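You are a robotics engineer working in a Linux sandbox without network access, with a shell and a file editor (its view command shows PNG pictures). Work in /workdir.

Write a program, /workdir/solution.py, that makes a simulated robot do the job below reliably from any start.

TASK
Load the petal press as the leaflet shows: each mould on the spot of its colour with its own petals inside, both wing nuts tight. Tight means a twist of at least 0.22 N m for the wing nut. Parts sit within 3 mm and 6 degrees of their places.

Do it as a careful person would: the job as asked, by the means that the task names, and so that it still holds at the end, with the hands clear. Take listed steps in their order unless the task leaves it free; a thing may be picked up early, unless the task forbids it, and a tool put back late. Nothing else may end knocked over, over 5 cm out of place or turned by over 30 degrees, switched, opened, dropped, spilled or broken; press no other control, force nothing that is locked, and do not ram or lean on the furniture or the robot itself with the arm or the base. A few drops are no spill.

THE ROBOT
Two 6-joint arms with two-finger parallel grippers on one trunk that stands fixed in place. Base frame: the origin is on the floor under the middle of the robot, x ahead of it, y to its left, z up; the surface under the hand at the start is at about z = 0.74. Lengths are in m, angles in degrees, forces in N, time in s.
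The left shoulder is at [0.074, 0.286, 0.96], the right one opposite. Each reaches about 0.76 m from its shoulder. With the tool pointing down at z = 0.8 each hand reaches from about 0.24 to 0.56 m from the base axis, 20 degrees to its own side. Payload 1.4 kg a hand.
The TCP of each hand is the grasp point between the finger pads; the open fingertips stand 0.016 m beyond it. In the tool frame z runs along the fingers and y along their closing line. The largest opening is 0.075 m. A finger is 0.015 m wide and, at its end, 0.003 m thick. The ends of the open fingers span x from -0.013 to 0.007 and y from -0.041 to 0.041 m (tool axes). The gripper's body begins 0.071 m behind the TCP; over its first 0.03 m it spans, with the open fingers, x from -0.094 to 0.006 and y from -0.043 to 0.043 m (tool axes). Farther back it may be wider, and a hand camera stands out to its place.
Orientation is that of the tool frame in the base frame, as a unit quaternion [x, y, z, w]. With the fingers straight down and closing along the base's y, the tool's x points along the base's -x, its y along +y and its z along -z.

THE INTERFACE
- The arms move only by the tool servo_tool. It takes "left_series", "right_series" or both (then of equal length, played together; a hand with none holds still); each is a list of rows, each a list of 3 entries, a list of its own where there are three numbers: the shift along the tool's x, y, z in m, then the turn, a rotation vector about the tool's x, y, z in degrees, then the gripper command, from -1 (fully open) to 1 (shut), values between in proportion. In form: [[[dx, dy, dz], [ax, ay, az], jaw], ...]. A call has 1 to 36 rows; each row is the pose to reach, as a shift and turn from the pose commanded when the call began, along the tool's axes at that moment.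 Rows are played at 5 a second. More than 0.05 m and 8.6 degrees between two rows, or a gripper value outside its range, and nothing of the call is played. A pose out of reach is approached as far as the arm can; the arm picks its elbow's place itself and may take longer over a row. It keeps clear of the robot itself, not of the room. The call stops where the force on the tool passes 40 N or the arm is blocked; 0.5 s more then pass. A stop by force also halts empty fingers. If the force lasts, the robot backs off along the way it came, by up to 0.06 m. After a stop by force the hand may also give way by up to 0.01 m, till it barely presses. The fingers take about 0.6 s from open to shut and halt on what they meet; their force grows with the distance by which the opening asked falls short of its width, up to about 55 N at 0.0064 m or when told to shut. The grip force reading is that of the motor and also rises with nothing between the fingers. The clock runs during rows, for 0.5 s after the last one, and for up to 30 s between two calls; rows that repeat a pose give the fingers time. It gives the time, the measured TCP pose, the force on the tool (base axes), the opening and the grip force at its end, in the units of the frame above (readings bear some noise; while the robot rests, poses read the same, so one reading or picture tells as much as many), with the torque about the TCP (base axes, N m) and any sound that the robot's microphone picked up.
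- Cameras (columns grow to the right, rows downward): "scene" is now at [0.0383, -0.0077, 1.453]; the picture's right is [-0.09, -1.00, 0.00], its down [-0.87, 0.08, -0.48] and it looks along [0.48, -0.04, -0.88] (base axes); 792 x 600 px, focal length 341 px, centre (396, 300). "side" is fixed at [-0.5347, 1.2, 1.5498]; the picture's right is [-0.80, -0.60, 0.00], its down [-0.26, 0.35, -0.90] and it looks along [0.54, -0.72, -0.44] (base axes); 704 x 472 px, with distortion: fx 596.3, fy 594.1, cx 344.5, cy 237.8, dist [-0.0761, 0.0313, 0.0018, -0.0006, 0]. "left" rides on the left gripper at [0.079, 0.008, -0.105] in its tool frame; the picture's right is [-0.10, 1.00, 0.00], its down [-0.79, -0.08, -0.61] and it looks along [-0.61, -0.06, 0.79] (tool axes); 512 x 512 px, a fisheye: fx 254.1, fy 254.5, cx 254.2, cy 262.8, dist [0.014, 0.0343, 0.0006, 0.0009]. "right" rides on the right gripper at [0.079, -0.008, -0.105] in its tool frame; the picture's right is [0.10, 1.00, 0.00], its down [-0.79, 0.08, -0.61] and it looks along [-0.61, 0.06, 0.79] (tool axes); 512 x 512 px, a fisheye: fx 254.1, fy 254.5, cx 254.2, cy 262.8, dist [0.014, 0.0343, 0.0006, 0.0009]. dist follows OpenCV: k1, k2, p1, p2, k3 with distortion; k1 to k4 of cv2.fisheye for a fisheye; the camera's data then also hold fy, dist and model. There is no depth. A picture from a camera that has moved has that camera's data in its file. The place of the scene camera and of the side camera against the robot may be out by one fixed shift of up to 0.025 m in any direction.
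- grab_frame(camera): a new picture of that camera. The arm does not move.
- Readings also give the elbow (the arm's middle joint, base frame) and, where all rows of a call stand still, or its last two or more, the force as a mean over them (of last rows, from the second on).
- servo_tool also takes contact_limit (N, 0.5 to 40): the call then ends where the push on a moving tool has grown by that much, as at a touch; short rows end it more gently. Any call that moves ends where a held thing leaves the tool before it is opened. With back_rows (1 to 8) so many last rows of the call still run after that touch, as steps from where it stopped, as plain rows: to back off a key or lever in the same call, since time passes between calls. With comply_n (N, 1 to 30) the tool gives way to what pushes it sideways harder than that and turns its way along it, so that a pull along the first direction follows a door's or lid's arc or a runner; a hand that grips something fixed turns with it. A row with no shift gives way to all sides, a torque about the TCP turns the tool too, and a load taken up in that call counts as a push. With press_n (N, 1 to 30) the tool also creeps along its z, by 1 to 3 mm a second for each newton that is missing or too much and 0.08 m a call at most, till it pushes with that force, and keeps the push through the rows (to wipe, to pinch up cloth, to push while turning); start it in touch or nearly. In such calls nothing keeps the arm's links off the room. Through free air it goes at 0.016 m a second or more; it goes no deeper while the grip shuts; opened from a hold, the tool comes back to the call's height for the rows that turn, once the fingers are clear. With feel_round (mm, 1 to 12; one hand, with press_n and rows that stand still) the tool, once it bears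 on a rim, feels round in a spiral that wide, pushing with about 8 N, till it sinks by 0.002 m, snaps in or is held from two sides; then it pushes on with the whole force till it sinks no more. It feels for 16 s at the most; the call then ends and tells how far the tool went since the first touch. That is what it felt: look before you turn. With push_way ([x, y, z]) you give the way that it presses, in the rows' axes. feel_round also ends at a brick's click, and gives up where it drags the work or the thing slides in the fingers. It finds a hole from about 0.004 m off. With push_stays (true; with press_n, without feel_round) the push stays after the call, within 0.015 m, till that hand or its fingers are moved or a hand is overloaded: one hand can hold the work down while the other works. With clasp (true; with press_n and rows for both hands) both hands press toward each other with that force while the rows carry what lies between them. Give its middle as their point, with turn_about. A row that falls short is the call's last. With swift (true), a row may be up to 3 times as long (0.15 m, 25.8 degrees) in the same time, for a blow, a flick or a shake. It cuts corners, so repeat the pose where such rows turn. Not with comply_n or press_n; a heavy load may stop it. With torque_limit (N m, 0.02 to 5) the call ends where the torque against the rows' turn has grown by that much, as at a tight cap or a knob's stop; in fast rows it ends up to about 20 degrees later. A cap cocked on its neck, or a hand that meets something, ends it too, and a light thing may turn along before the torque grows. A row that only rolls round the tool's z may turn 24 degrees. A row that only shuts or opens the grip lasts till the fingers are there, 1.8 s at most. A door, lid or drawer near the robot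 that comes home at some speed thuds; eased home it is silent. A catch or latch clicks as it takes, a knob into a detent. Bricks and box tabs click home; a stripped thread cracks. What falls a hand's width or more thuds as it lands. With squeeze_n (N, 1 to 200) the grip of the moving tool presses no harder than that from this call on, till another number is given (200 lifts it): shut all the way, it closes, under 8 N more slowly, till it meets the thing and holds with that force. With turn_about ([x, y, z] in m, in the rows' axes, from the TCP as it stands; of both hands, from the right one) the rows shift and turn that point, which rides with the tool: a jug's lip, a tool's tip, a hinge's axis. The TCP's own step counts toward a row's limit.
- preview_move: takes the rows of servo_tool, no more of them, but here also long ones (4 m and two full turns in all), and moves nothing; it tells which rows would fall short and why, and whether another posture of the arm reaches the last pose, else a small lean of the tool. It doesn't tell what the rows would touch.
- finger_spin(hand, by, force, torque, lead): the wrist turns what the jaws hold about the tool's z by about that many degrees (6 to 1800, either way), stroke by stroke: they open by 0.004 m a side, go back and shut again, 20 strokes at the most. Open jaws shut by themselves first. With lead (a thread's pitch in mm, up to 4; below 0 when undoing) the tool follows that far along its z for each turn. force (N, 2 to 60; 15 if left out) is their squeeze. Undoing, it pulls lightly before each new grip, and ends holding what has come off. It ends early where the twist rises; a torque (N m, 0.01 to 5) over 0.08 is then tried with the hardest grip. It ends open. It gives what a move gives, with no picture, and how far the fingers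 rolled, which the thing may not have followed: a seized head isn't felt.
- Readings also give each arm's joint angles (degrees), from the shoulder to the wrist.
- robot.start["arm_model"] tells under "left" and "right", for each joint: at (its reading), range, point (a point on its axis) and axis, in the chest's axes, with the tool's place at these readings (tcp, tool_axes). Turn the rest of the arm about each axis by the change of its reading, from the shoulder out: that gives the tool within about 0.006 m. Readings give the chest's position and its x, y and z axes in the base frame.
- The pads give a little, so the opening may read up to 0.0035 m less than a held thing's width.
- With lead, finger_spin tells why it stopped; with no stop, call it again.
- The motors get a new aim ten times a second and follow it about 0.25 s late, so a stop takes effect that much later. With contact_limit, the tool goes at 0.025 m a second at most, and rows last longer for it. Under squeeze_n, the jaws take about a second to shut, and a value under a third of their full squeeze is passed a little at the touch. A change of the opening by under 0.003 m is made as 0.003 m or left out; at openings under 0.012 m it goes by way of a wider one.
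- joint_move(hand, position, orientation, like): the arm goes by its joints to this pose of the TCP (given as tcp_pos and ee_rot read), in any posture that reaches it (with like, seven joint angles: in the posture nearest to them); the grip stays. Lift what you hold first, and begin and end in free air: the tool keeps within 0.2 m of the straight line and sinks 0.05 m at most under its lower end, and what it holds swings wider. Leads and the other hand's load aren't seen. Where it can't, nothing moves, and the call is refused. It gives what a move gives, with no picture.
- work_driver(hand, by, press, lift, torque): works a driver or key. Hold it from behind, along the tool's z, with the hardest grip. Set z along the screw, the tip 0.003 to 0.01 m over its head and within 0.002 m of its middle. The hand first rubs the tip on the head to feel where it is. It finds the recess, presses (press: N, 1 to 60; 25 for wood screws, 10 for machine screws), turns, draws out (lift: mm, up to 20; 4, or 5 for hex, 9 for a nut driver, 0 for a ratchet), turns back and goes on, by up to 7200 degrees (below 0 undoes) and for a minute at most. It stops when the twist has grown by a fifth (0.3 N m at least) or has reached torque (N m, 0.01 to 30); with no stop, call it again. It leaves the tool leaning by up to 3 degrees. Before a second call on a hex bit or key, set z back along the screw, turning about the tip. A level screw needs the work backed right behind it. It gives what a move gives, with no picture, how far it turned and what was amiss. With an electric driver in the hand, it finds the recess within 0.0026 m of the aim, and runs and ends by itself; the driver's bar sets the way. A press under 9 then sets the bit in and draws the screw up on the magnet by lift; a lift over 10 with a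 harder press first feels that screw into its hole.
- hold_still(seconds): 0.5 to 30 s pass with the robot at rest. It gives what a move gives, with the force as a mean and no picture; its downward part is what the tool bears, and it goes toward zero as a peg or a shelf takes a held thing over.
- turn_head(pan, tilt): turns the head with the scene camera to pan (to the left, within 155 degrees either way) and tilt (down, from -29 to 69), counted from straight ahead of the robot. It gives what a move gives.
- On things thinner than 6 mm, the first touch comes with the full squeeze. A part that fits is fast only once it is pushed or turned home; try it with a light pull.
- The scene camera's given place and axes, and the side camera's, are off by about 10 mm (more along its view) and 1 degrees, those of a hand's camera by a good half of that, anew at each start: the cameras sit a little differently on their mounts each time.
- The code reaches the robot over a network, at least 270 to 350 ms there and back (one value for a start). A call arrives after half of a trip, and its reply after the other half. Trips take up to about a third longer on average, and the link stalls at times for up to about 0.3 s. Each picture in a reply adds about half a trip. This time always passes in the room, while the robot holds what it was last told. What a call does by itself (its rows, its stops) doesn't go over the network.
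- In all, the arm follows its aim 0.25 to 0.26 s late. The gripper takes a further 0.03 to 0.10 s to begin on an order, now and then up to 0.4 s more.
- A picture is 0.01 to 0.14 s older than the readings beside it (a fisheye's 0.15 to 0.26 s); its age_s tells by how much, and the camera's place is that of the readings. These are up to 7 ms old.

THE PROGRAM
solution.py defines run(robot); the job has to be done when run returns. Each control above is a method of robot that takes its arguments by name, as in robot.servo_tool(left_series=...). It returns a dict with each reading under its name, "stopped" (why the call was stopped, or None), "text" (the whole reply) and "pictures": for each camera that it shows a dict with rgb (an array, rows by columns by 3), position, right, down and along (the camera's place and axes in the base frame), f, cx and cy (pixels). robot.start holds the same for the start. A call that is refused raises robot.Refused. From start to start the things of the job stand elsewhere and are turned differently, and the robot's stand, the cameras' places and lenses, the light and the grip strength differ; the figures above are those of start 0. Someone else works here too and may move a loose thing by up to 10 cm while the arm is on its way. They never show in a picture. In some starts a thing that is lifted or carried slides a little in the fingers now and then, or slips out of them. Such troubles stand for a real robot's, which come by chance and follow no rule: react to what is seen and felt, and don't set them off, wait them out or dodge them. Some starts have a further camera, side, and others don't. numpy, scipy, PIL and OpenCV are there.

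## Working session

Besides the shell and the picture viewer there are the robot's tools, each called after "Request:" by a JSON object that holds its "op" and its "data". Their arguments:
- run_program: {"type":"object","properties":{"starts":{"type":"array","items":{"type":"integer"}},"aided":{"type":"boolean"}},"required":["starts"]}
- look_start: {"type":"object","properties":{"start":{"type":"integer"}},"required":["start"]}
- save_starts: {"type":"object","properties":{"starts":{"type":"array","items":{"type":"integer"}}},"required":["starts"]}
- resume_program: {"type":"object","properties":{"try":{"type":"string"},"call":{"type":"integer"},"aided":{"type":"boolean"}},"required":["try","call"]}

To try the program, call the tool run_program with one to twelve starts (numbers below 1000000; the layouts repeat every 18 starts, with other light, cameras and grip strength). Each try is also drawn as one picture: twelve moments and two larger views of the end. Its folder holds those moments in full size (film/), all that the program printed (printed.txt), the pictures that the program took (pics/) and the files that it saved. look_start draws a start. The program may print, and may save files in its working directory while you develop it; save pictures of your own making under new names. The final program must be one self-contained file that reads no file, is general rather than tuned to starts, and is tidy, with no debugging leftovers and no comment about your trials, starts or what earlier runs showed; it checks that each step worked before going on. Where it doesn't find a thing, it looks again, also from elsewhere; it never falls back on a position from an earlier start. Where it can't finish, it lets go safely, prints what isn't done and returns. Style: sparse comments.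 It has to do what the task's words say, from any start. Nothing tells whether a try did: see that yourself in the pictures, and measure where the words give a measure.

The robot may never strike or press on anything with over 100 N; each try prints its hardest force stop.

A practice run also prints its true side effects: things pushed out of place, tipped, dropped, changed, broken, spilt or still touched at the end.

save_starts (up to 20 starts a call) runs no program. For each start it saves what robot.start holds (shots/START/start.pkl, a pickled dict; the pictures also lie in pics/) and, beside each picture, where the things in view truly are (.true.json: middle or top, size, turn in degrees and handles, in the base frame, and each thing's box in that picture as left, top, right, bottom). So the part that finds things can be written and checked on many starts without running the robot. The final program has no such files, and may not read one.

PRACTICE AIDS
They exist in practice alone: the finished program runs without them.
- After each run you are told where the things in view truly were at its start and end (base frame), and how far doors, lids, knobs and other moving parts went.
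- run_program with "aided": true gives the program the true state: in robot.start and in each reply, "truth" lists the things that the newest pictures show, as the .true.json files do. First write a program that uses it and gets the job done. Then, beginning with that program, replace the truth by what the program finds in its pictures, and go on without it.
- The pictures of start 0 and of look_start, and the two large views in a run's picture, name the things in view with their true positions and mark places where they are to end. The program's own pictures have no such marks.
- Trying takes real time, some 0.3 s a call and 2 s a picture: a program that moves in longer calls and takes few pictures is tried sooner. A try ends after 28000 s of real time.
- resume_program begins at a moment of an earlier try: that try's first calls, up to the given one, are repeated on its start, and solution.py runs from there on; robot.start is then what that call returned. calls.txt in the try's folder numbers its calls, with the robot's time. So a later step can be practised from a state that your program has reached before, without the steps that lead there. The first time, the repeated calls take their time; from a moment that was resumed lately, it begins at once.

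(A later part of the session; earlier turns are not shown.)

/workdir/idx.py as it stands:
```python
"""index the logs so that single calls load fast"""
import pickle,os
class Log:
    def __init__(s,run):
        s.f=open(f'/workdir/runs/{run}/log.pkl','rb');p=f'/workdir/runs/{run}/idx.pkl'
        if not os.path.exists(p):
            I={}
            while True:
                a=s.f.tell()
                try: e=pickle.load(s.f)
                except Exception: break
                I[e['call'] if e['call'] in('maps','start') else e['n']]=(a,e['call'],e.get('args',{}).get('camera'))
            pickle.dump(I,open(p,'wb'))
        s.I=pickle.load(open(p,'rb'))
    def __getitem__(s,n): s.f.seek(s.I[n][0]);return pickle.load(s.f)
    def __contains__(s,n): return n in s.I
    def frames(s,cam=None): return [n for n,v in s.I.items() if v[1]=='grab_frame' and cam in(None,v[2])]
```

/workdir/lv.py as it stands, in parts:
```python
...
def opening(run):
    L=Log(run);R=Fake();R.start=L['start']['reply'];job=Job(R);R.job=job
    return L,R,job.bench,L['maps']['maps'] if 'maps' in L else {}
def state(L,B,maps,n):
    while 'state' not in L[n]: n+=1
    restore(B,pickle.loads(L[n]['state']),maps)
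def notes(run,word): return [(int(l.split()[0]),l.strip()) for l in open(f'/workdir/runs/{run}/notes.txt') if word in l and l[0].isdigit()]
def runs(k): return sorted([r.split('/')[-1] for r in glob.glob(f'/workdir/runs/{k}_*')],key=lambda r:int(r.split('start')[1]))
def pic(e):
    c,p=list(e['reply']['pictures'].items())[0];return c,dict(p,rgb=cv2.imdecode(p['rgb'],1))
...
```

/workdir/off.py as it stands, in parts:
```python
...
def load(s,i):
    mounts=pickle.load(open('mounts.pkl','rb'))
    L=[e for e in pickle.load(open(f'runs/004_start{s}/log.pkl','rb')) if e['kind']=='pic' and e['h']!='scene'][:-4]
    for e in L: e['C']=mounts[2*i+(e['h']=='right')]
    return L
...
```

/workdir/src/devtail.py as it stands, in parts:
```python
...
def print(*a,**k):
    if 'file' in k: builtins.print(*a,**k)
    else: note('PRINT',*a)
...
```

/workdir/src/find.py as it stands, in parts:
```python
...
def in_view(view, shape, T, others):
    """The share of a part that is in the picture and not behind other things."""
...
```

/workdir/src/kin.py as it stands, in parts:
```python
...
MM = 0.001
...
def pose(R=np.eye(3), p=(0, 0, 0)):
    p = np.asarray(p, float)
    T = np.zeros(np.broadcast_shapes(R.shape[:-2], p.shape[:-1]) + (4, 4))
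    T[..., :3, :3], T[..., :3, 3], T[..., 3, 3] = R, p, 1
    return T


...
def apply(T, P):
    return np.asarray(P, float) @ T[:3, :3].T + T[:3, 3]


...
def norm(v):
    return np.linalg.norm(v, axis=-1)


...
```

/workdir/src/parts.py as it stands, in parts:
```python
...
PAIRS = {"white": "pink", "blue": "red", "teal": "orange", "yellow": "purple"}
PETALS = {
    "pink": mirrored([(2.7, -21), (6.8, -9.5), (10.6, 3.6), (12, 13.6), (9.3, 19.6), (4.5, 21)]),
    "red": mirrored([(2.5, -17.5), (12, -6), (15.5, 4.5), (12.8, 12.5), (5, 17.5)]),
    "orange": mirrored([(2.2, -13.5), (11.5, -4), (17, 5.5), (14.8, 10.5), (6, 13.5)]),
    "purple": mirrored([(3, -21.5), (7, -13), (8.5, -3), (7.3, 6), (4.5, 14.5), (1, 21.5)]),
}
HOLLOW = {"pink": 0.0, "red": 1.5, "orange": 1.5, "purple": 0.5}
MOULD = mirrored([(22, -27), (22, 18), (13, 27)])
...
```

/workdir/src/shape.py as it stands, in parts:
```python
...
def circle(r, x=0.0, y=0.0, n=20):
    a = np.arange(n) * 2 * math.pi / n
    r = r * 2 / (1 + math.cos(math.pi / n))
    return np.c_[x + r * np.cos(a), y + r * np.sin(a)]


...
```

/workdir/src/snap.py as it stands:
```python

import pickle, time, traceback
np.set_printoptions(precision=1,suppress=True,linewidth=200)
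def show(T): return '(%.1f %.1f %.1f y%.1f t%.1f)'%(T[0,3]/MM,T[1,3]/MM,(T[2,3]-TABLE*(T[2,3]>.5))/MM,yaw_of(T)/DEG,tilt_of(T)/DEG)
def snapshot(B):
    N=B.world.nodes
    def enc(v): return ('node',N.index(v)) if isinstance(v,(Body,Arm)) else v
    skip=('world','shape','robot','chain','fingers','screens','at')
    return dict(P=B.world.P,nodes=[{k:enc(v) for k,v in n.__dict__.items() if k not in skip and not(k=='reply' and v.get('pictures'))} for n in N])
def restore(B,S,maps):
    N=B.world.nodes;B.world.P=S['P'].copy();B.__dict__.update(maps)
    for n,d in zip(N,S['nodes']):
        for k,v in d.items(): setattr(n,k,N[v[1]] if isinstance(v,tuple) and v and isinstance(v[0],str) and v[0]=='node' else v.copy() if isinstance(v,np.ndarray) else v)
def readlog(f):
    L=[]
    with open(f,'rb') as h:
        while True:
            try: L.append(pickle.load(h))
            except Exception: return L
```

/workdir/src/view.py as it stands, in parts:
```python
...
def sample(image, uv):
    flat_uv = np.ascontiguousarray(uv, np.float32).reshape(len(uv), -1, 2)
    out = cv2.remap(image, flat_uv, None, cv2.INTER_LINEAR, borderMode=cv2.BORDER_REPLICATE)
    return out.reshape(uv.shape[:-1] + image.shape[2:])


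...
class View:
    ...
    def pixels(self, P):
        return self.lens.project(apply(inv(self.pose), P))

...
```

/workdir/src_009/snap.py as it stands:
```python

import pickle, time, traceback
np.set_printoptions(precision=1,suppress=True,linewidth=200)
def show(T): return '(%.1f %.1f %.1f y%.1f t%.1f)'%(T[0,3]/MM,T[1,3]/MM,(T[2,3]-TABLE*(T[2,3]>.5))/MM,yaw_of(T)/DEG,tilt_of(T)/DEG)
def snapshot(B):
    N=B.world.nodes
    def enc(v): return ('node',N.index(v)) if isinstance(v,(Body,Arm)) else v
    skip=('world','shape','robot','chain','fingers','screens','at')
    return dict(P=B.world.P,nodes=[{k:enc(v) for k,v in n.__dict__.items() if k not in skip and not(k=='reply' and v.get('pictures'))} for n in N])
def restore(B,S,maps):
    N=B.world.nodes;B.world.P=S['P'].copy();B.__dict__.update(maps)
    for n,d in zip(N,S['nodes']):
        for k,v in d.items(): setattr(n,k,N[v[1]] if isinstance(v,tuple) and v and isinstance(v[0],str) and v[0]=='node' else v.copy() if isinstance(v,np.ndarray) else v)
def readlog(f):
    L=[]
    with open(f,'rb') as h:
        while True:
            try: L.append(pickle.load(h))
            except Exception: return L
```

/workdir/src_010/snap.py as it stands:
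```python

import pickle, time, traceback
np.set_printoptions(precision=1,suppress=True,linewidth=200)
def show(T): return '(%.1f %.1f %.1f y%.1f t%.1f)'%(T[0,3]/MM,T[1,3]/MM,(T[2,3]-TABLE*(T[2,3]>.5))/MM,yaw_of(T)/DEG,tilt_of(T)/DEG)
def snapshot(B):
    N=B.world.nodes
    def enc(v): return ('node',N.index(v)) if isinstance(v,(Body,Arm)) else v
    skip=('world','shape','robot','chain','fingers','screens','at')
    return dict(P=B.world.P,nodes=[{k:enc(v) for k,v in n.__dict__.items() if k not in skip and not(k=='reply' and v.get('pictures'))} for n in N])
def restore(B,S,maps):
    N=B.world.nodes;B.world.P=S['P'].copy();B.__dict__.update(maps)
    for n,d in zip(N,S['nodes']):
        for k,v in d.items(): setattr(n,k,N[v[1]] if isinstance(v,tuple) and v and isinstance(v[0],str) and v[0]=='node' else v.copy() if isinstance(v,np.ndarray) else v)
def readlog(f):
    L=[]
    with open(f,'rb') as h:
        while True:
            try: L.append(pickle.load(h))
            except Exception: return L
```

Request:
{"op": "run_program", "data": {"starts": [1,2,4,7,12,13], "aided": true}}

```text
start 1: the program ran to its end; ended at 538 s after 216 calls; force stops 0; side effects: none; picture: runs/012_start1/film.png
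truly, at the start (base frame, m): petal press base middle [0.41, -0.017, 0.782], turned 84.0 degrees; white lower mould middle [0.518, 0.297, 0.753], turned 25.0 degrees; cosmos petal stack middle [0.445, -0.267, 0.759], turned -87.0 degrees; white mould lid middle [0.318, 0.2, 0.747], turned 143.0 degrees; blue lower mould middle [0.319, 0.323, 0.753], turned 49.0 degrees; rose petal stack middle [0.452, -0.37, 0.759], turned -87.0 degrees; blue mould lid middle [0.428, 0.434, 0.747], turned 60.0 degrees; teal lower mould middle [0.441, 0.345, 0.753], turned 100.0 degrees; poppy petal stack middle [0.443, -0.215, 0.759], turned -87.0 degrees; teal mould lid middle [0.592, 0.425, 0.747], turned -62.0 degrees; yellow lower mould middle [0.429, 0.234, 0.753], turned -29.0 degrees; lily petal stack middle [0.448, -0.319, 0.759], turned -87.0 degrees; yellow mould lid middle [0.342, 0.447, 0.747], turned 24.0 degrees; clamp bar middle [0.307, -0.037, 0.747], turned 94.0 degrees; stop sleeve middle [0.495, 0.063, 0.757], turned 66.0 degrees; thick washer middle [0.325, -0.295, 0.743], turned -148.0 degrees
truly, at the end (base frame, m): petal press base middle [0.41, -0.017, 0.782], turned 84.0 degrees; white lower mould middle [0.403, -0.09, 0.769], turned 84.0 degrees; cosmos petal stack middle [0.424, -0.141, 0.759], turned -171.0 degrees; white mould lid middle [0.318, 0.2, 0.747], turned 143.0 degrees; blue lower mould middle [0.407, -0.041, 0.769], turned 84.0 degrees; rose petal stack middle [0.452, -0.37, 0.759], turned -87.0 degrees; blue mould lid middle [0.428, 0.434, 0.747], turned 60.0 degrees; teal lower mould middle [0.413, 0.008, 0.769], turned 84.0 degrees; poppy petal stack middle [0.42, -0.051, 0.782], turned 57.0 degrees; teal mould lid middle [0.592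, 0.425, 0.747], turned -62.0 degrees; yellow lower mould middle [0.417, 0.057, 0.769], turned 84.0 degrees; lily petal stack middle [0.417, 0.058, 0.771], turned 83.0 degrees; yellow mould lid middle [0.342, 0.447, 0.747], turned 24.0 degrees; clamp bar middle [0.307, -0.037, 0.747], turned 94.0 degrees; stop sleeve middle [0.495, 0.063, 0.757], turned 66.0 degrees; thick washer middle [0.325, -0.295, 0.743], turned -148.0 degrees
['pink petal stack is not fitted', 'red petal stack is not fitted', 'orange petal stack is not fitted'] t 537
real 536 cpu 36 calls 216

start 2: the program ran to its end; ended at 1751 s after 641 calls; force stops 0; side effects: none; picture: runs/012_start2/film.png
truly, at the start (base frame, m): petal press base middle [0.561, -0.074, 0.782], turned -92.0 degrees; white lower mould middle [0.524, 0.377, 0.753], turned 151.0 degrees; cosmos petal stack middle [0.525, -0.351, 0.759], turned -75.0 degrees; white mould lid middle [0.418, 0.161, 0.747], turned -28.0 degrees; blue lower mould middle [0.565, 0.127, 0.753], turned -100.0 degrees; rose petal stack middle [0.554, -0.451, 0.759], turned -75.0 degrees; blue mould lid middle [0.408, 0.389, 0.747], turned -107.0 degrees; teal lower mould middle [0.667, 0.235, 0.753], turned 55.0 degrees; poppy petal stack middle [0.513, -0.301, 0.759], turned -75.0 degrees; teal mould lid middle [0.655, 0.367, 0.747], turned -28.0 degrees; yellow lower mould middle [0.565, 0.235, 0.753], turned -144.0 degrees; lily petal stack middle [0.539, -0.402, 0.759], turned -75.0 degrees; yellow mould lid middle [0.467, 0.243, 0.747], turned -69.0 degrees; clamp bar middle [0.465, -0.031, 0.747], turned -98.0 degrees; stop sleeve middle [0.389, -0.098, 0.757], turned 127.0 degrees; thick washer middle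 [0.481, -0.219, 0.743], turned -59.0 degrees
truly, at the end (base frame, m): petal press base middle [0.561, -0.074, 0.782], turned -92.0 degrees; white lower mould middle [0.563, 0.001, 0.769], turned -92.0 degrees; cosmos petal stack middle [0.562, 0.001, 0.771], turned -91.0 degrees; white mould lid middle [0.418, 0.161, 0.747], turned -28.0 degrees; blue lower mould middle [0.562, -0.049, 0.769], turned -92.0 degrees; rose petal stack middle [0.564, -0.049, 0.771], turned -92.0 degrees; blue mould lid middle [0.408, 0.389, 0.747], turned -107.0 degrees; teal lower mould middle [0.56, -0.098, 0.769], turned -91.0 degrees; poppy petal stack middle [0.565, -0.1, 0.774], turned -72.0 degrees; teal mould lid middle [0.655, 0.367, 0.747], turned -28.0 degrees; yellow lower mould middle [0.559, -0.148, 0.769], turned -91.0 degrees; lily petal stack middle [0.56, -0.148, 0.771], turned -91.0 degrees; yellow mould lid middle [0.467, 0.243, 0.747], turned -69.0 degrees; clamp bar middle [0.465, -0.031, 0.747], turned -98.0 degrees; stop sleeve middle [0.389, -0.098, 0.757], turned 127.0 degrees; thick washer middle [0.481, -0.219, 0.743], turned -59.0 degrees
['orange petal stack is not fitted', 'white lid is not fitted', 'blue lid is not fitted'] t 1750
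real 1579 cpu 90 calls 641

start 4: the program ran to its end; ended at 886 s after 403 calls; force stops 0; side effects: none; picture: runs/012_start4/film.png
truly, at the start (base frame, m): petal press base middle [0.408, -0.109, 0.782], turned -89.0 degrees; white lower mould middle [0.491, 0.115, 0.753], turned -69.0 degrees; cosmos petal stack middle [0.34, -0.365, 0.759], turned -83.0 degrees; white mould lid middle [0.268, 0.258, 0.747], turned 170.0 degrees; blue lower mould middle [0.408, 0.106, 0.753], turned -97.0 degrees; rose petal stack middle [0.355, -0.468, 0.759], turned -83.0 degrees; blue mould lid middle [0.235, 0.359, 0.747], turned -22.0 degrees; teal lower mould middle [0.523, 0.258, 0.753], turned -117.0 degrees; poppy petal stack middle [0.335, -0.313, 0.759], turned -83.0 degrees; teal mould lid middle [0.292, 0.155, 0.747], turned 125.0 degrees; yellow lower mould middle [0.317, 0.353, 0.753], turned -44.0 degrees; lily petal stack middle [0.348, -0.416, 0.759], turned -83.0 degrees; yellow mould lid middle [0.416, 0.198, 0.747], turned 6.0 degrees; clamp bar middle [0.262, -0.126, 0.747], turned -92.0 degrees; stop sleeve middle [0.248, -0.502, 0.757], turned -48.0 degrees; thick washer middle [0.318, -0.178, 0.743], turned 46.0 degrees
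truly, at the end (base frame, m): petal press base middle [0.408, -0.109, 0.782], turned -89.0 degrees; white lower mould middle [0.407, -0.035, 0.769], turned -90.0 degrees; cosmos petal stack middle [0.41, -0.035, 0.774], turned -90.0 degrees; white mould lid middle [0.268, 0.258, 0.747], turned 170.0 degrees; blue lower mould middle [0.407, -0.085, 0.769], turned -90.0 degrees; rose petal stack middle [0.408, -0.084, 0.771], turned -89.0 degrees; blue mould lid middle [0.235, 0.359, 0.747], turned -22.0 degrees; teal lower mould middle [0.408, -0.134, 0.769], turned -90.0 degrees; poppy petal stack middle [0.41, -0.135, 0.771], turned -89.0 degrees; teal mould lid middle [0.292, 0.155, 0.747], turned 125.0 degrees; yellow lower mould middle [0.408, -0.184, 0.769], turned -89.0 degrees; lily petal stack middle [0.408, -0.184, 0.771], turned -89.0 degrees; yellow mould lid middle [0.416, 0.198, 0.747], turned 6.0 degrees; clamp bar middle [0.262, -0.126, 0.747], turned -92.0 degrees; stop sleeve middle [0.248, -0.502, 0.757], turned -48.0 degrees; thick washer middle [0.318, -0.178, 0.743], turned 46.0 degrees
['pink petal stack is not fitted', 'white lid is not fitted', 'blue lid is not fitted'] t 886
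real 916 cpu 52 calls 403

start 7: the program ran to its end; ended at 2401 s after 1036 calls; force stops 0; side effects: pp nut is still touched; picture: runs/012_start7/film.png
truly, at the start (base frame, m): petal press base middle [0.508, -0.094, 0.782], turned -88.0 degrees; white lower mould middle [0.69, 0.231, 0.753], turned -164.0 degrees; cosmos petal stack middle [0.537, -0.353, 0.759], turned -86.0 degrees; white mould lid middle [0.603, 0.352, 0.747], turned 159.0 degrees; blue lower mould middle [0.566, 0.115, 0.753], turned -132.0 degrees; rose petal stack middle [0.547, -0.456, 0.759], turned -86.0 degrees; blue mould lid middle [0.497, 0.338, 0.747], turned 49.0 degrees; teal lower mould middle [0.395, 0.324, 0.753], turned -176.0 degrees; poppy petal stack middle [0.535, -0.301, 0.759], turned -86.0 degrees; teal mould lid middle [0.415, 0.121, 0.747], turned -49.0 degrees; yellow lower mould middle [0.696, 0.129, 0.753], turned -174.0 degrees; lily petal stack middle [0.542, -0.404, 0.759], turned -86.0 degrees; yellow mould lid middle [0.481, 0.254, 0.747], turned 147.0 degrees; clamp bar middle [0.408, -0.113, 0.747], turned 94.0 degrees; stop sleeve middle [0.39, -0.405, 0.757], turned 0.0 degrees; thick washer middle [0.466, -0.49, 0.743], turned -72.0 degrees
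truly, at the end (base frame, m): petal press base middle [0.508, -0.094, 0.782], turned -88.0 degrees; white lower mould middle [0.505, -0.02, 0.769], turned -88.0 degrees; cosmos petal stack middle [0.506, -0.02, 0.771], turned -88.0 degrees; white mould lid middle [0.505, -0.02, 0.782], turned -88.0 degrees; blue lower mould middle [0.506, -0.069, 0.769], turned -88.0 degrees; rose petal stack middle [0.508, -0.07, 0.771], turned -88.0 degrees; blue mould lid middle [0.506, -0.069, 0.782], turned -88.0 degrees; teal lower mould middle [0.509, -0.118, 0.769], turned -88.0 degrees; poppy petal stack middle [0.51, -0.119, 0.771], turned -88.0 degrees; teal mould lid middle [0.509, -0.119, 0.782], turned -88.0 degrees; yellow lower mould middle [0.51, -0.168, 0.769], turned -89.0 degrees; lily petal stack middle [0.512, -0.168, 0.771], turned -88.0 degrees; yellow mould lid middle [0.511, -0.168, 0.782], turned -89.0 degrees; clamp bar middle [0.507, -0.095, 0.797], turned -88.0 degrees; stop sleeve middle [0.511, -0.218, 0.773], turned 5.0 degrees; thick washer middle [0.504, 0.029, 0.806], turned -160.0 degrees
f.step()
    ~~~~~~~~~^^
  File "solution.py", line 1921, in step
    Tightening(self, nut).work()
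    ~~~~~~~~~~~~~~~~~~~~~~~~~~^^
  File "solution.py", line 2009, in work
    tight = self.stroke()
  File "solution.py", line 1980, in stroke
    arm.play(arm.led([q]), squeeze_n=200)
    ~~~~~~~~^^^^^^^^^^^^^^^^^^^^^^^^^^^^^
  File "solution.py", line 1110, in play
    reply = self.robot.servo_tool(**{self.name + "_series": rows}, **options)
  File "solution.py", line 2047, in call
    if s.t>CAP: raise SystemError('time cap')
                ^^^^^^^^^^^^^^^^^^^^^^^^^^^^^
SystemError: time cap

real 2910 cpu 101 calls 1036

start 12: the program ran to its end; ended at 2355 s after 943 calls; force stops 0; side effects: none; picture: runs/012_start12/film.png
truly, at the start (base frame, m): petal press base middle [0.381, -0.108, 0.782], turned -94.0 degrees; white lower mould middle [0.405, 0.117, 0.753], turned -172.0 degrees; cosmos petal stack middle [0.407, -0.374, 0.759], turned -90.0 degrees; white mould lid middle [0.535, 0.149, 0.747], turned 16.0 degrees; blue lower mould middle [0.309, 0.235, 0.753], turned -34.0 degrees; rose petal stack middle [0.407, -0.478, 0.759], turned -90.0 degrees; blue mould lid middle [0.294, 0.322, 0.747], turned 143.0 degrees; teal lower mould middle [0.423, 0.247, 0.753], turned 10.0 degrees; poppy petal stack middle [0.408, -0.322, 0.759], turned -90.0 degrees; teal mould lid middle [0.326, 0.141, 0.747], turned 162.0 degrees; yellow lower mould middle [0.245, 0.116, 0.753], turned 98.0 degrees; lily petal stack middle [0.407, -0.426, 0.759], turned -90.0 degrees; yellow mould lid middle [0.53, 0.232, 0.747], turned -131.0 degrees; clamp bar middle [0.273, -0.109, 0.747], turned -90.0 degrees; stop sleeve middle [0.267, -0.535, 0.757], turned -5.0 degrees; thick washer middle [0.326, -0.351, 0.743], turned 127.0 degrees
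truly, at the end (base frame, m): petal press base middle [0.381, -0.109, 0.782], turned -94.0 degrees; white lower mould middle [0.387, -0.035, 0.769], turned -94.0 degrees; cosmos petal stack middle [0.387, -0.035, 0.771], turned -95.0 degrees; white mould lid middle [0.387, -0.035, 0.782], turned -94.0 degrees; blue lower mould middle [0.383, -0.084, 0.769], turned -95.0 degrees; rose petal stack middle [0.384, -0.085, 0.771], turned -94.0 degrees; blue mould lid middle [0.383, -0.085, 0.782], turned -95.0 degrees; teal lower mould middle [0.38, -0.134, 0.769], turned -94.0 degrees; poppy petal stack middle [0.382, -0.134, 0.771], turned -95.0 degrees; teal mould lid middle [0.38, -0.134, 0.782], turned -94.0 degrees; yellow lower mould middle [0.376, -0.183, 0.769], turned -94.0 degrees; lily petal stack middle [0.377, -0.183, 0.771], turned -94.0 degrees; yellow mould lid middle [0.376, -0.184, 0.782], turned -95.0 degrees; clamp bar middle [0.382, -0.108, 0.797], turned -94.0 degrees; stop sleeve middle [0.372, -0.232, 0.773], turned 144.0 degrees; thick washer middle [0.389, 0.015, 0.806], turned -71.0 degrees
[] t 2354
real 2980 cpu 108 calls 943

start 13: the program ran to its end; ended at 840 s after 352 calls; force stops 0; side effects: none; picture: runs/012_start13/film.png
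truly, at the start (base frame, m): petal press base middle [0.496, 0.042, 0.782], turned -94.0 degrees; white lower mould middle [0.51, 0.45, 0.753], turned 93.0 degrees; cosmos petal stack middle [0.486, -0.213, 0.759], turned -89.0 degrees; white mould lid middle [0.365, 0.258, 0.747], turned -98.0 degrees; blue lower mould middle [0.513, 0.246, 0.753], turned 13.0 degrees; rose petal stack middle [0.489, -0.317, 0.759], turned -89.0 degrees; blue mould lid middle [0.373, 0.494, 0.747], turned -113.0 degrees; teal lower mould middle [0.595, 0.339, 0.753], turned 180.0 degrees; poppy petal stack middle [0.486, -0.161, 0.759], turned -89.0 degrees; teal mould lid middle [0.349, 0.393, 0.747], turned 89.0 degrees; yellow lower mould middle [0.49, 0.334, 0.753], turned -15.0 degrees; lily petal stack middle [0.487, -0.265, 0.759], turned -89.0 degrees; yellow mould lid middle [0.607, 0.459, 0.747], turned 35.0 degrees; clamp bar middle [0.403, 0.053, 0.747], turned 89.0 degrees; stop sleeve middle [0.418, -0.116, 0.757], turned 179.0 degrees; thick washer middle [0.359, -0.22, 0.743], turned -74.0 degrees
truly, at the end (base frame, m): petal press base middle [0.496, 0.042, 0.782], turned -94.0 degrees; white lower mould middle [0.501, 0.116, 0.769], turned -94.0 degrees; cosmos petal stack middle [0.486, -0.213, 0.759], turned -89.0 degrees; white mould lid middle [0.365, 0.258, 0.747], turned -98.0 degrees; blue lower mould middle [0.498, 0.068, 0.769], turned -93.0 degrees; rose petal stack middle [0.499, 0.068, 0.771], turned -94.0 degrees; blue mould lid middle [0.373, 0.494, 0.747], turned -113.0 degrees; teal lower mould middle [0.494, 0.018, 0.769], turned -94.0 degrees; poppy petal stack middle [0.495, 0.017, 0.774], turned -102.0 degrees; teal mould lid middle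 [0.349, 0.393, 0.747], turned 89.0 degrees; yellow lower mould middle [0.491, -0.032, 0.769], turned -94.0 degrees; lily petal stack middle [0.491, -0.032, 0.775], turned -94.0 degrees; yellow mould lid middle [0.607, 0.459, 0.747], turned 35.0 degrees; clamp bar middle [0.403, 0.053, 0.747], turned 89.0 degrees; stop sleeve middle [0.418, -0.116, 0.757], turned 179.0 degrees; thick washer middle [0.359, -0.22, 0.743], turned -74.0 degrees
['pink petal stack is not fitted', 'orange petal stack is not fitted', 'white lid is not fitted'] t 839
real 840 cpu 50 calls 352
```

```bash
cd /workdir; python sm.py 012
```

```text
== 1 t 537  |17 bM:l8x ... |44 tM:l0 . |63 yM:l0 . |85 wM:l22x . |107 yP:r8 ... |134 wP:r0  <wP has slipped out> |150 wP:r8  <fingers do not get round wP> |168 tP:r8  <right arm stopped in row 21 (right hand): held thing left to> |189 tP:l8  <tP not as it was> |200 tP:l0  <tP not as it was> |208 tP:l8  <tP not as it was> <Not done: wP not fitted; bP not fitted; tP not fitted; wL no>
== 2 t 1750  |17 bM:l34x . |38 yM:l8>  |54 yM:r0 ........ |110 wM:l0x>  <things have moved near wM> |118 wM:l0>  |140 wM:r-20 ... |176 tM:l34x>  |199 tM:r0 . |222 tP:r22 .. <tP has slipped out> |268 bP:r22 ... BAD[-1.  1.  4.9] [ 3.6 0.6 -1.7] <bP not seated> |322 bP:r22 . |363 wP:r34  <wP not as it was> |391 yP:r0  <grip on yP failed> |430 yP:r15 ... |482 wP:r-20 .... <found no way to fit tP>+++++ <Not done: tP not fitted; wL not fitted; bL not fitted; tL no>
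== 4 t 886  |17 tM:l34x . |38 bM:l8 . |62 wM:l28 . |84 yM:l0x>  |100 yM:r0 . |123 yP:r8 ... |149 bP:r15 .. |171 tP:r15 . |192 wP:r0 .... BAD[-0.6 1.3 4.4] [0.7 1.3 2.7] <wP not seated> |227 wP:r15 ... BAD[-1.4 0.  4. ] [2.2 0.3 0.9] <wP not seated> |261 wP:l15  <grip on wP failed> |281 wP:l0 ... BAD[-0.1 0.  4.1] [ 0.2 -1.2 -0.5] <wP not seated> |315 wP:r15 ..... BAD[-0.1 1.1 6.6] [ 0.4 0.9 -0.5] <wP not seated> |361 wP:l8 ..... BAD[-0.1 0.3 7.1] [-0.1 -0.4 -0.1] <wP not seated> <Not done: wP not fitted; wL not fitted; bL not fitted; tL no>
== 7 t 2401  |17 bM:l34x . |38 tM:l0>  |57 tM:r39 . |83 wM:l39>  |109 wM:l22 . |134 yM:l44>  |153 yM:l0>  |175 yM:r28 . |199 tP:r8 ... |228 yP:r8 . |252 bP:r15 .... |288 wP:r-10 .. |313 tL:r22x . |337 yL:l0x>  |361 yL:r0 . |385 bL:l34 ... |415 wL:l-10x>  |434 wL:r-10 . |459 S2:r0 .. |480 S1:r22 .. |501 BAR:r0 .. |523 W1:r0 .. |547 W2:r-20 .. |572 N1:r0 ..T7 |597 N2:r22 ..T7 622:WRENCH left 22.0 -105.0 40.0 <fingers do not get round N2> 672:WRENCH left 22.0 -105.0 45.0 <fingers do not get round N2> 734:WRENCH left 22.0 -105.0 45.0 929:WRENCH right 15.0 -87.5 102.5 CRASH
== 12 t 2354  |17 bM:l8 . |36 tM:l15 . |55 wM:r15 .. |83 yM:l-10>  |100 yM:r0 . |123 bP:r8 .... |153 yP:r0 . |174 wP:r8 ...... BAD[-0.1 -0.6 5.3] [ 1.  0. -0.2] <wP not seated> |217 wP:l8 ........ BAD[-0.4 -0.2 6.1] [3.2 0.2 1.2] <wP not seated> |269 wP:l8  <grip on wP failed> |282 wP:r8 .... BAD[ 0.4 -1.9 6. ] [ 1.  0.8 -0.5] <wP not seated> |318 wP:r0 . |336 tP:r15 ... |362 tL:r8 ... |391 bL:l0x>  |409 bL:r0 ... |441 yL:l-20>  |465 yL:r0 . |488 wL:l-36>  |509 wL:l0 . |528 S1:r0 ... |555 S2:r-42 .. |581 BAR:r0 .. |602 W2:r0 ... |626 W1:r0 ... |653 N2:r0 ..T6 |678 N1:r28 ..T7 703:WRENCH right 15.0 -77.5 112.5 806:WRENCH left 15.0 -137.5 52.5 <The press loaded and tight.>
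== 13 t 839  |17 bM:l8x ... |48 wM:l0 . |70 yM:l22 . |89 tM:l22>  |111 tM:r15 . BAD[-0.2 1.1 1. ] [-0. -1.5 2. ] <tM not seated> |132 tM:l15 ... |163 tP:r15  <grip on tP failed> |177 bP:r28 .... |212 yP:r8 .... |245 tP:r22 ..... BAD[-1.2 -0.4 4.5] [0.1 1.4 1.2] <tP not seated> |281 tP:l15  <things have moved near tP> |289 tP:r15  <grip on tP failed> |304 tP:l22  <tP has slipped out> |319 tP:l15  <fingers do not get round tP> |339 tP:l15  <grip on tP failed> <Not done: wP not fitted; tP not fitted; wL not fitted; bL no>
```

```bash
cd /workdir && cat > nt.sh <<'E'
#!/bin/bash
# nt.sh run a b [regex]
awk -v a=$2 -v b=$3 '$1>=a && $1<=b' runs/$1/notes.txt | grep -E "${4:-PLAN|pick|width|took|held|PECK|down|confirm|RESULT|PRINT|TEXT|regain}" | sed 's/  */ /g; s/ petal stack/P/; s/ lower mould/M/; s/\[ /[/g; s/ t[0-9]* / /' | cut -c1-${5:-150}
E
chmod +x nt.sh; ./nt.sh 012_start4 192 262; python lv.py 012_start4 198 200 203 207 211 215 219 227 s=4 c=190,190,330,320 k=4 f=a.png;python lv.py 012_start4 198 200 203 207 211 215 219 227 o s=4 c=190,190,330,320 k=4 f=b.png
```

```text
192 confirm orangeP 0.84 0.69 [1.1 0.5 0.4 0. 0. 0.1]
192 RESULT orangeP True True [0.9 -0.6 1.5] [0.3 -0. 0.4] support 0.81 0.84
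192 PLAN pinkP right 0 42.0 2.5 True (329.2 -365.9 16.0 y-82.2 t0.0) (393.3 -35.0 27.5 y-89.0 t0.1)
198 pick pinkP off [0.4 -2.3 0.3] [0.2 0.1 -0.1] support 0.74
201 pick pinkP off [-0.2 0.2 -0.6] [-0. 0.1 -0.1] support 0.69
202 width 41.5 42.0 8.5
203 took pinkP [-1. 0.2 17.6] 0.69
206 held pinkP [3. -0.4 17.7] 0.64 [-1. 0.3 17.8]
210 PECK pinkP 0 0.39 [-0.7 -0.6 3.1] [-0.1 0.2 -0.1] 1.0 [-1. 0.3 17.5]
214 PECK pinkP 1 -0.54 [1.7 -1.2 4. ] [-0.1 0. -0.1] 1.0 [-1. 0.3 17.5]
218 PECK pinkP 2 -0.6 [-0.7 1.3 4.1] [0.3 0.5 -0. ] 1.0 [-1. 0.3 17.5]
222 PECK pinkP 3 -0.66 [-0.7 0.6 4.2] [0.3 0.4 0.1] 1.0 [-1.1 0.3 17.5]
222 down [-0.7 0.6 4.2]
225 confirm pinkP 0.27 0.74 [-2.2 0.1 1.1 -0. -0.2 0.3]
225 RESULT pinkP True False [-0.6 1.3 4.4] [0.7 1.3 2.7] support 0.86 0.27
225 PRINT pinkP is not seated
227 PLAN pinkP right 15 24.0 2.6 True (395.2 -34.5 31.9 y-86.0 t2.3) (393.5 -35.2 27.4 y-89.1 t0.2)
233 pick pinkP off [2.3 1.3 2.2] [-0.4 -0.3 0.1] support 0.67
236 pick pinkP off [1.5 -0. -1.9] [-0.1 -0.2 0.4] support 0.66
239 pick pinkP off [0.1 -0.5 -1.6] [0.7 -2.5 1.1] support 0.82
240 width 23.5 24.0 4.7
241 took pinkP [16.1 -0.4 14.4] 0.13
244 regain 0.27
244 held pinkP [1.1 -1.1 17. ] 0.56 [17.6 -1.5 15.3]
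248 PECK pinkP 0 -0.87 [-0.5 1.3 4.4] [0.2 0.5 0. ] 0.88 [17.7 -1.5 15.4]
252 PECK pinkP 1 -0.2 [-1.2 -0.3 3.7] [0.5 0.2 0.2] 1.0 [17.7 -1.5 15.8]
256 PECK pinkP 2 -0.0 [-1.1 0.1 3.5] [0.8 0.2 -0.1] 1.0 [17.6 -1.4 16. ]
256 down [-1.1 0.1 3.5]
259 confirm pinkP 0.41 0.53 [0.2 0.2 0.1 -0. 0. 0. ]
259 RESULT pinkP True False [-1.4 0. 4. ] [2.2 0.3 0.9] support 0.65 0.41
259 PRINT pinkP is not seated
261 PLAN pinkP left 15 24.0 2.6 True (393.4 -34.0 31.8 y-88.2 t2.9) (393.6 -35.5 27.4 y-89.1 t0.2)
```

View /workdir/b.png

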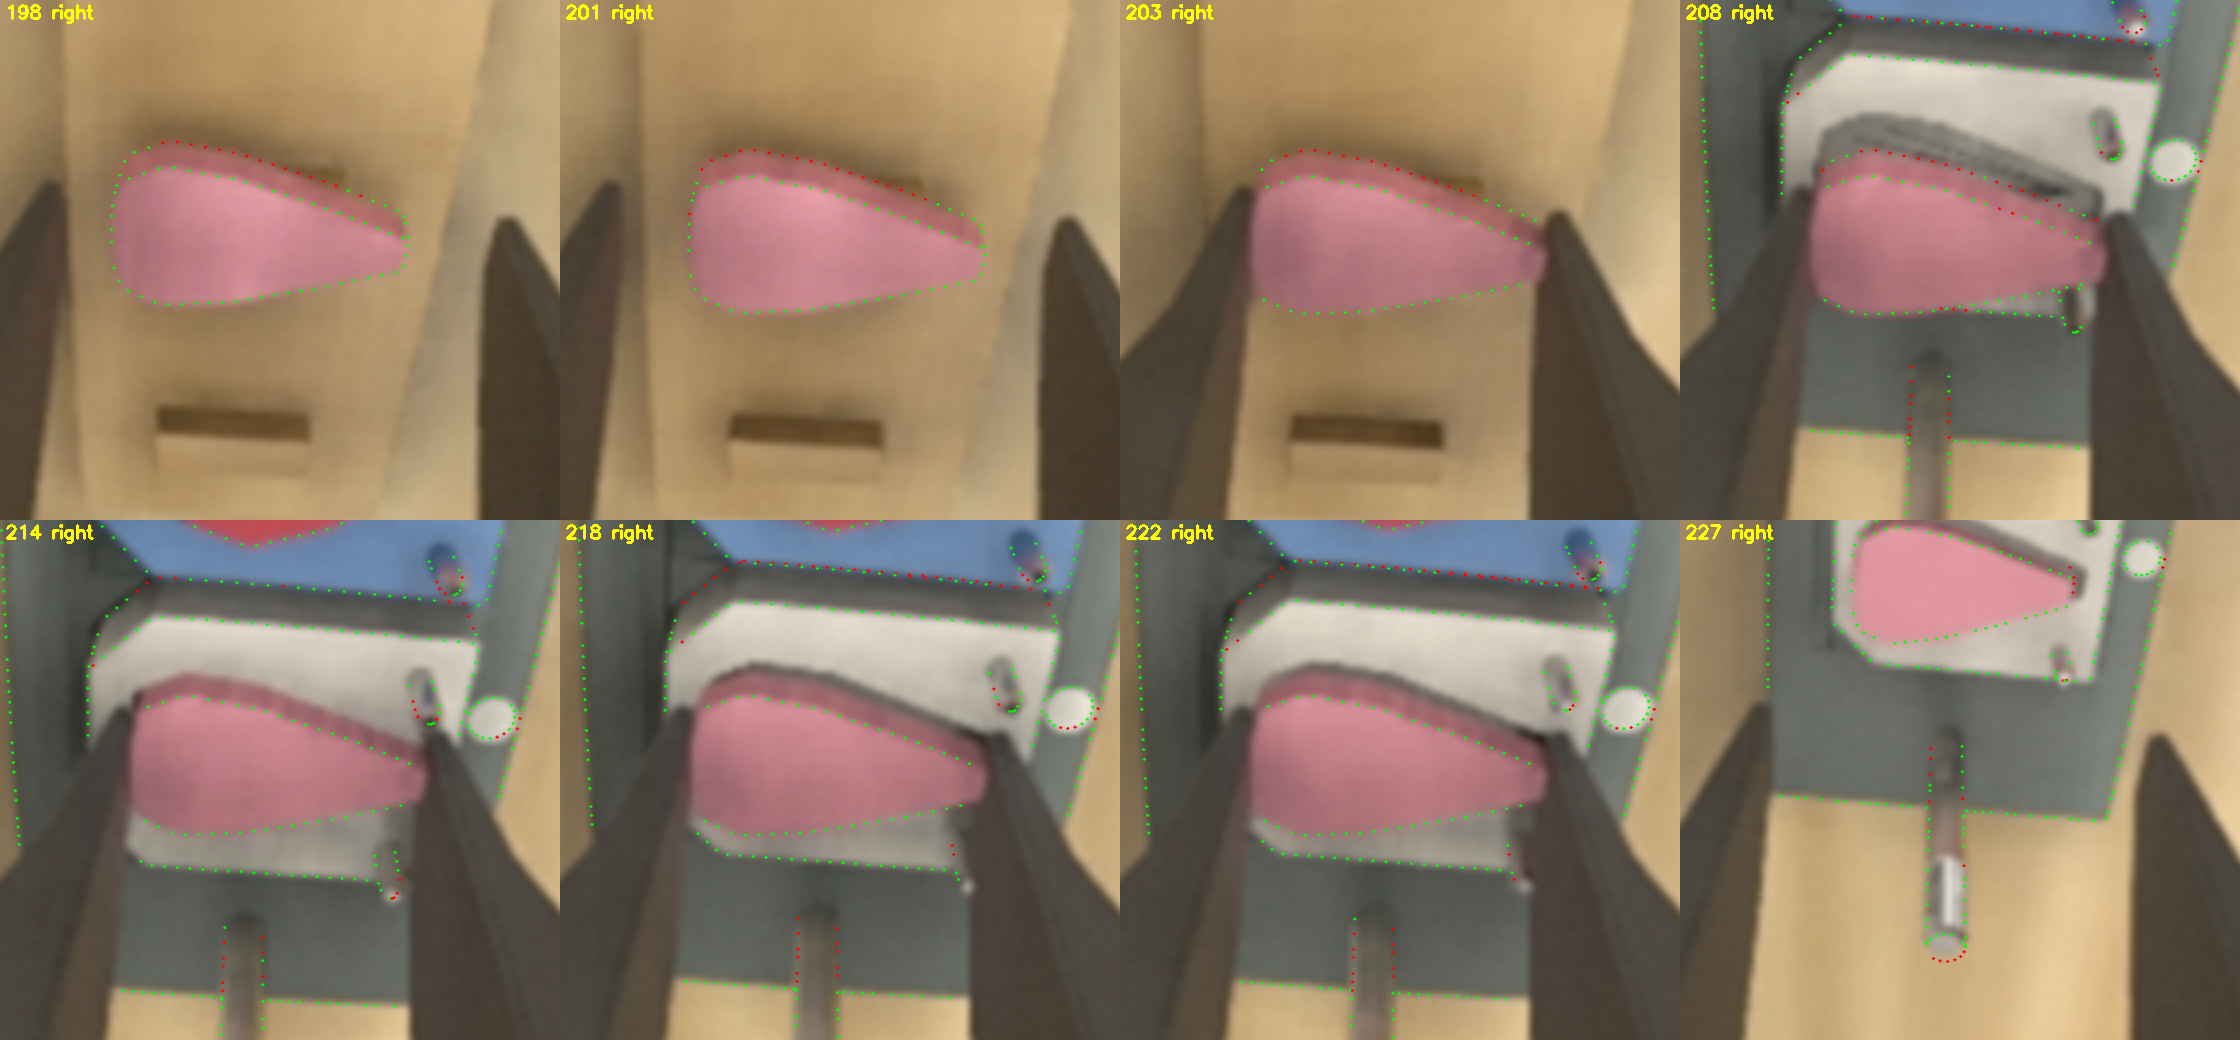

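```bash
cd /workdir && cat > an38.py <<'E'
from lv import *
import dev
dev.note=lambda *a:None
S=8;xs=(np.arange(-26*S,26*S)+.5)/S;ys=(np.arange(-31*S,31*S)+.5)/S
G=np.stack(np.meshgrid(xs,ys[::-1]),-1)
acc={}
for run in runs('012'):
    L,R,B,maps=opening(run)
    last=([n for n,l in notes(run,'PLAN') if ' lid ' in l]+[400])[0]
    for n,l in notes(run,'track'):
        if 'head' in l or n>last or n+1 not in L or L[n]['call']!='grab_frame': continue
        state(L,B,maps,n+1);c=list(L[n]['reply']['pictures'])[0];a=B.arms[c=='right'];v=None
        for m,p in zip(B.lowers,B.petals):
            for b,h,kind in((m,15.5,'empty' if p.seat is None else 'full'),(m,19,'fulltop'),(p,7,'petal')):
                if kind=='fulltop' and p.seat is None or kind=='petal' and p.parent is not None: continue
                if kind=='empty' and norm((p.pose()-m.pose())[:3,3])<.08: continue
                T=b.pose();d=a.camera.pose()[:3,3]-T[:3,3]
                if norm(d)>.2 or b.support<.65 or d[2]/norm(d)<.7: continue
                if v is None: v=View(pic(L[n])[1]);v.pose=a.camera.pose()
                oth=[(s,nd.pose()) for s,nd in a.screens]+([(a.holding.shape,a.holding.pose())] if a.holding not in(None,b) else [])
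                if in_view(v,b.shape,T,oth)<.9: continue
                P=apply(T,np.concatenate([G,np.full(G.shape[:2]+(1,),h)],-1)*MM)
                im=sample(v.image,v.pixels(P));acc.setdefault((kind,m.paint),[]).append(im.astype(np.float16))
print({k:len(v) for k,v in acc.items()})
M={k:np.mean(v,0,dtype=np.float32) for k,v in acc.items()};pickle.dump(M,open('hollow.pkl','wb'))
E
python an38.py; cat > an39.py <<'E'
from lv import *
M=pickle.load(open('hollow.pkl','rb'));S=8
def px(o): return np.rint((np.asarray(o)*(1,-1)+(26,31))*S-.5).astype(np.int32)
rows=[]
for kind in('empty','fulltop','petal'):
    r=[]
    for c,p in PAIRS.items():
        im=np.ascontiguousarray(np.clip(M[kind,c][...,::-1]*(1.4 if c in('blue','teal') and kind=='empty' else 1),0,255).astype('uint8'))
        for x in range(-25,26,5):
            for y in range(-30,31,5): cv2.circle(im,tuple(px((x,y)).tolist()),1,(255,255,255),-1)
        cv2.polylines(im,[px(PETALS[p]+(0,HOLLOW[p]*(kind!='petal')))],True,(0,0,0),1)
        if kind=='empty': cv2.polylines(im,[px(MOULD)],True,(0,0,255),1)
        r.append(im)
    rows.append(np.hstack(r))
cv2.imwrite('a.png',np.vstack(rows))
E
python an39.py
```

```text
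{('empty', 'blue'): 65, ('empty', 'teal'): 80, ('empty', 'yellow'): 62, ('empty', 'white'): 61, ('petal', 'white'): 47, ('petal', 'teal'): 41, ('petal', 'yellow'): 20, ('full', 'yellow'): 41, ('fulltop', 'yellow'): 41, ('petal', 'blue'): 16, ('full', 'blue'): 125, ('fulltop', 'blue'): 125, ('full', 'teal'): 31, ('fulltop', 'teal'): 31, ('full', 'white'): 2, ('fulltop', 'white'): 2}
```

View /workdir/a.png

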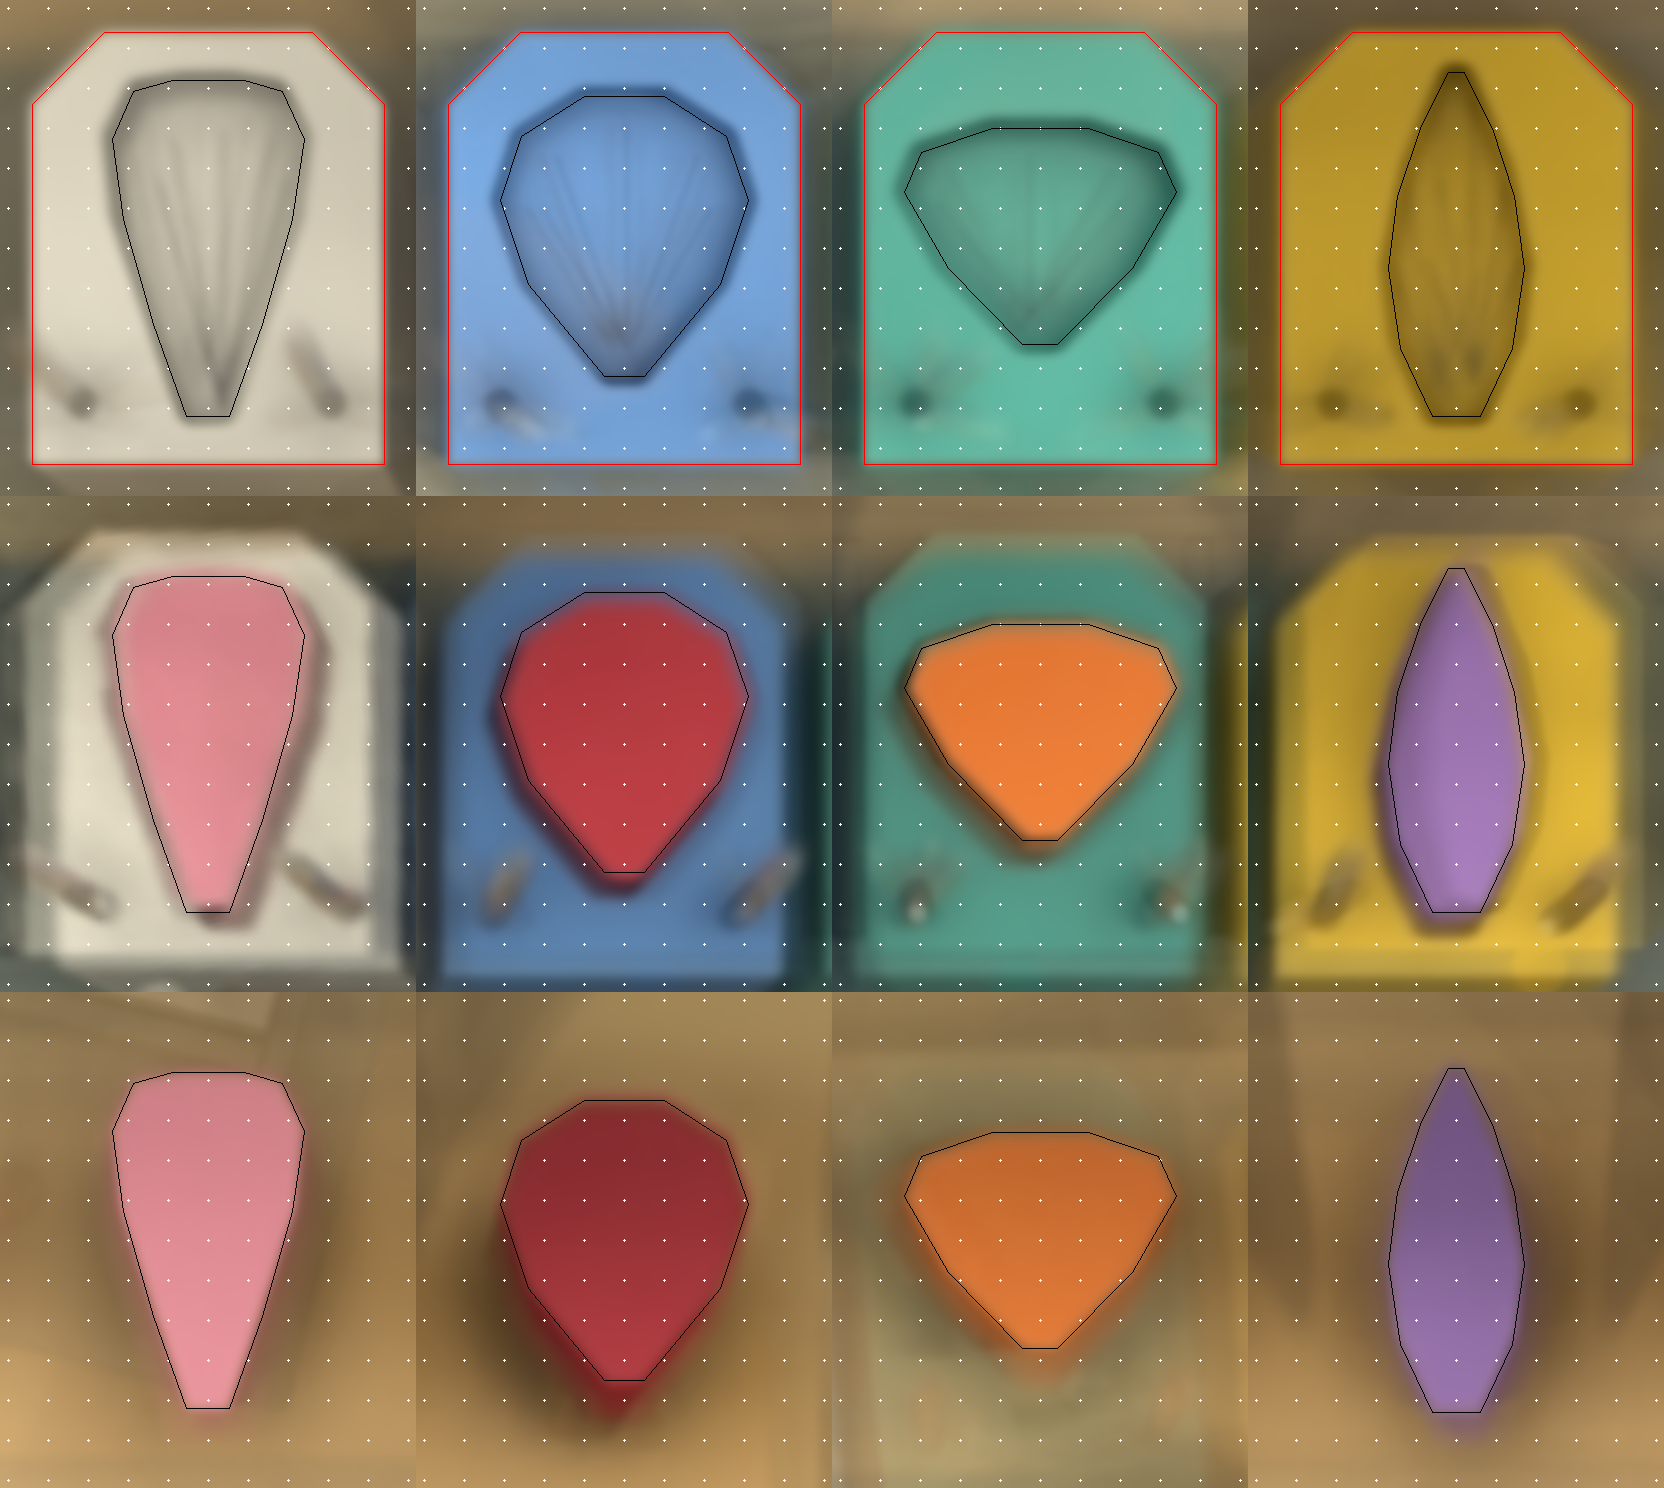

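```bash
cd /workdir && ./nt.sh 012_start1 134 200 "" 130; python lv.py 012_start1 140 142 145 149 156 166 176 182 s=3 c=150,150,370,340 k=4 o f=a.png
```

```text
134 confirm purpleP 0.91 0.83 [0.2 -0.5 0.1 0.1 0. -0.4]
134 RESULT purpleP True True [-0.8 -0.5 1.9] [0.2 -0.3 -0.7] support 0.95 0.91
134 PLAN pinkP right 0 42.0 2.5 True (446.0 -269.5 16.0 y-87.1 t0.0) (405.0 -92.6 27.4 y83.9 t0.1)
140 pick pinkP off [-0.7 -0.6 1. ] [0.1 -0.1 0.2] support 0.72
141 width 41.5 42.0 6.9
142 took pinkP [-0.9 0.3 19.2] 0.73
144 TEXT servo_tool ['stopped in row 19 (right hand): the held thing left the tool; the commanded pose is now the measured one']
145 PRINT pinkP has slipped out
150 PLAN pinkP right 8 24.0 9.5 True (425.5 -142.3 16.0 y9.7 t0.0) (404.3 -92.3 27.4 y84.0 t0.1)
156 pick pinkP off [-2. -13.6 4.6] [2.7 -0.4 -0.8] support 0.91
159 pick pinkP off [-2.2 -12.2 4.4] [1.6 -0.5 0.1] support 0.88
162 pick pinkP off [-1.9 -11.8 4.6] [1.1 -0.5 -0.1] support 0.92
165 pick pinkP off [-1.8 -11.5 4.3] [0.7 -0.4 -0.1] support 0.88
166 PRINT the fingers do not get round pinkP
168 PLAN orangeP right 8 27.0 2.8 True (443.6 -217.2 16.0 y-87.6 t0.0) (413.0 6.3 27.4 y83.9 t0.1)
174 pick orangeP off [0.4 2.3 -1.4] [-0.4 -0. 0. ] support 0.75
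177 pick orangeP off [0. -2.4 0.8] [0.5 -0.1 -0. ] support 0.79
180 pick orangeP off [-0.3 -1.1 1.1] [0.2 -0. -0.3] support 0.74
181 width 26.4 27.0 7.8
182 took orangeP [2. 0.4 19.6] 0.69
184 TEXT servo_tool ['stopped in row 21 (right hand): the held thing left the tool; the commanded pose is now the measured one']
184 PRINT the right arm stopped in row 21 (right hand): the held thing left the tool; the commanded pose is now the measured one
189 PLAN orangeP left 8 27.0 3.8 True (424.1 -53.2 31.4 y64.7 t0.0) (412.8 6.3 27.4 y83.8 t0.1)
196 PRINT orangeP is not as it was
200 PLAN orangeP left 0 34.0 2.7 True (422.6 -53.1 31.4 y-49.7 t0.0) (414.0 6.5 27.5 y83.7 t0.1)
```

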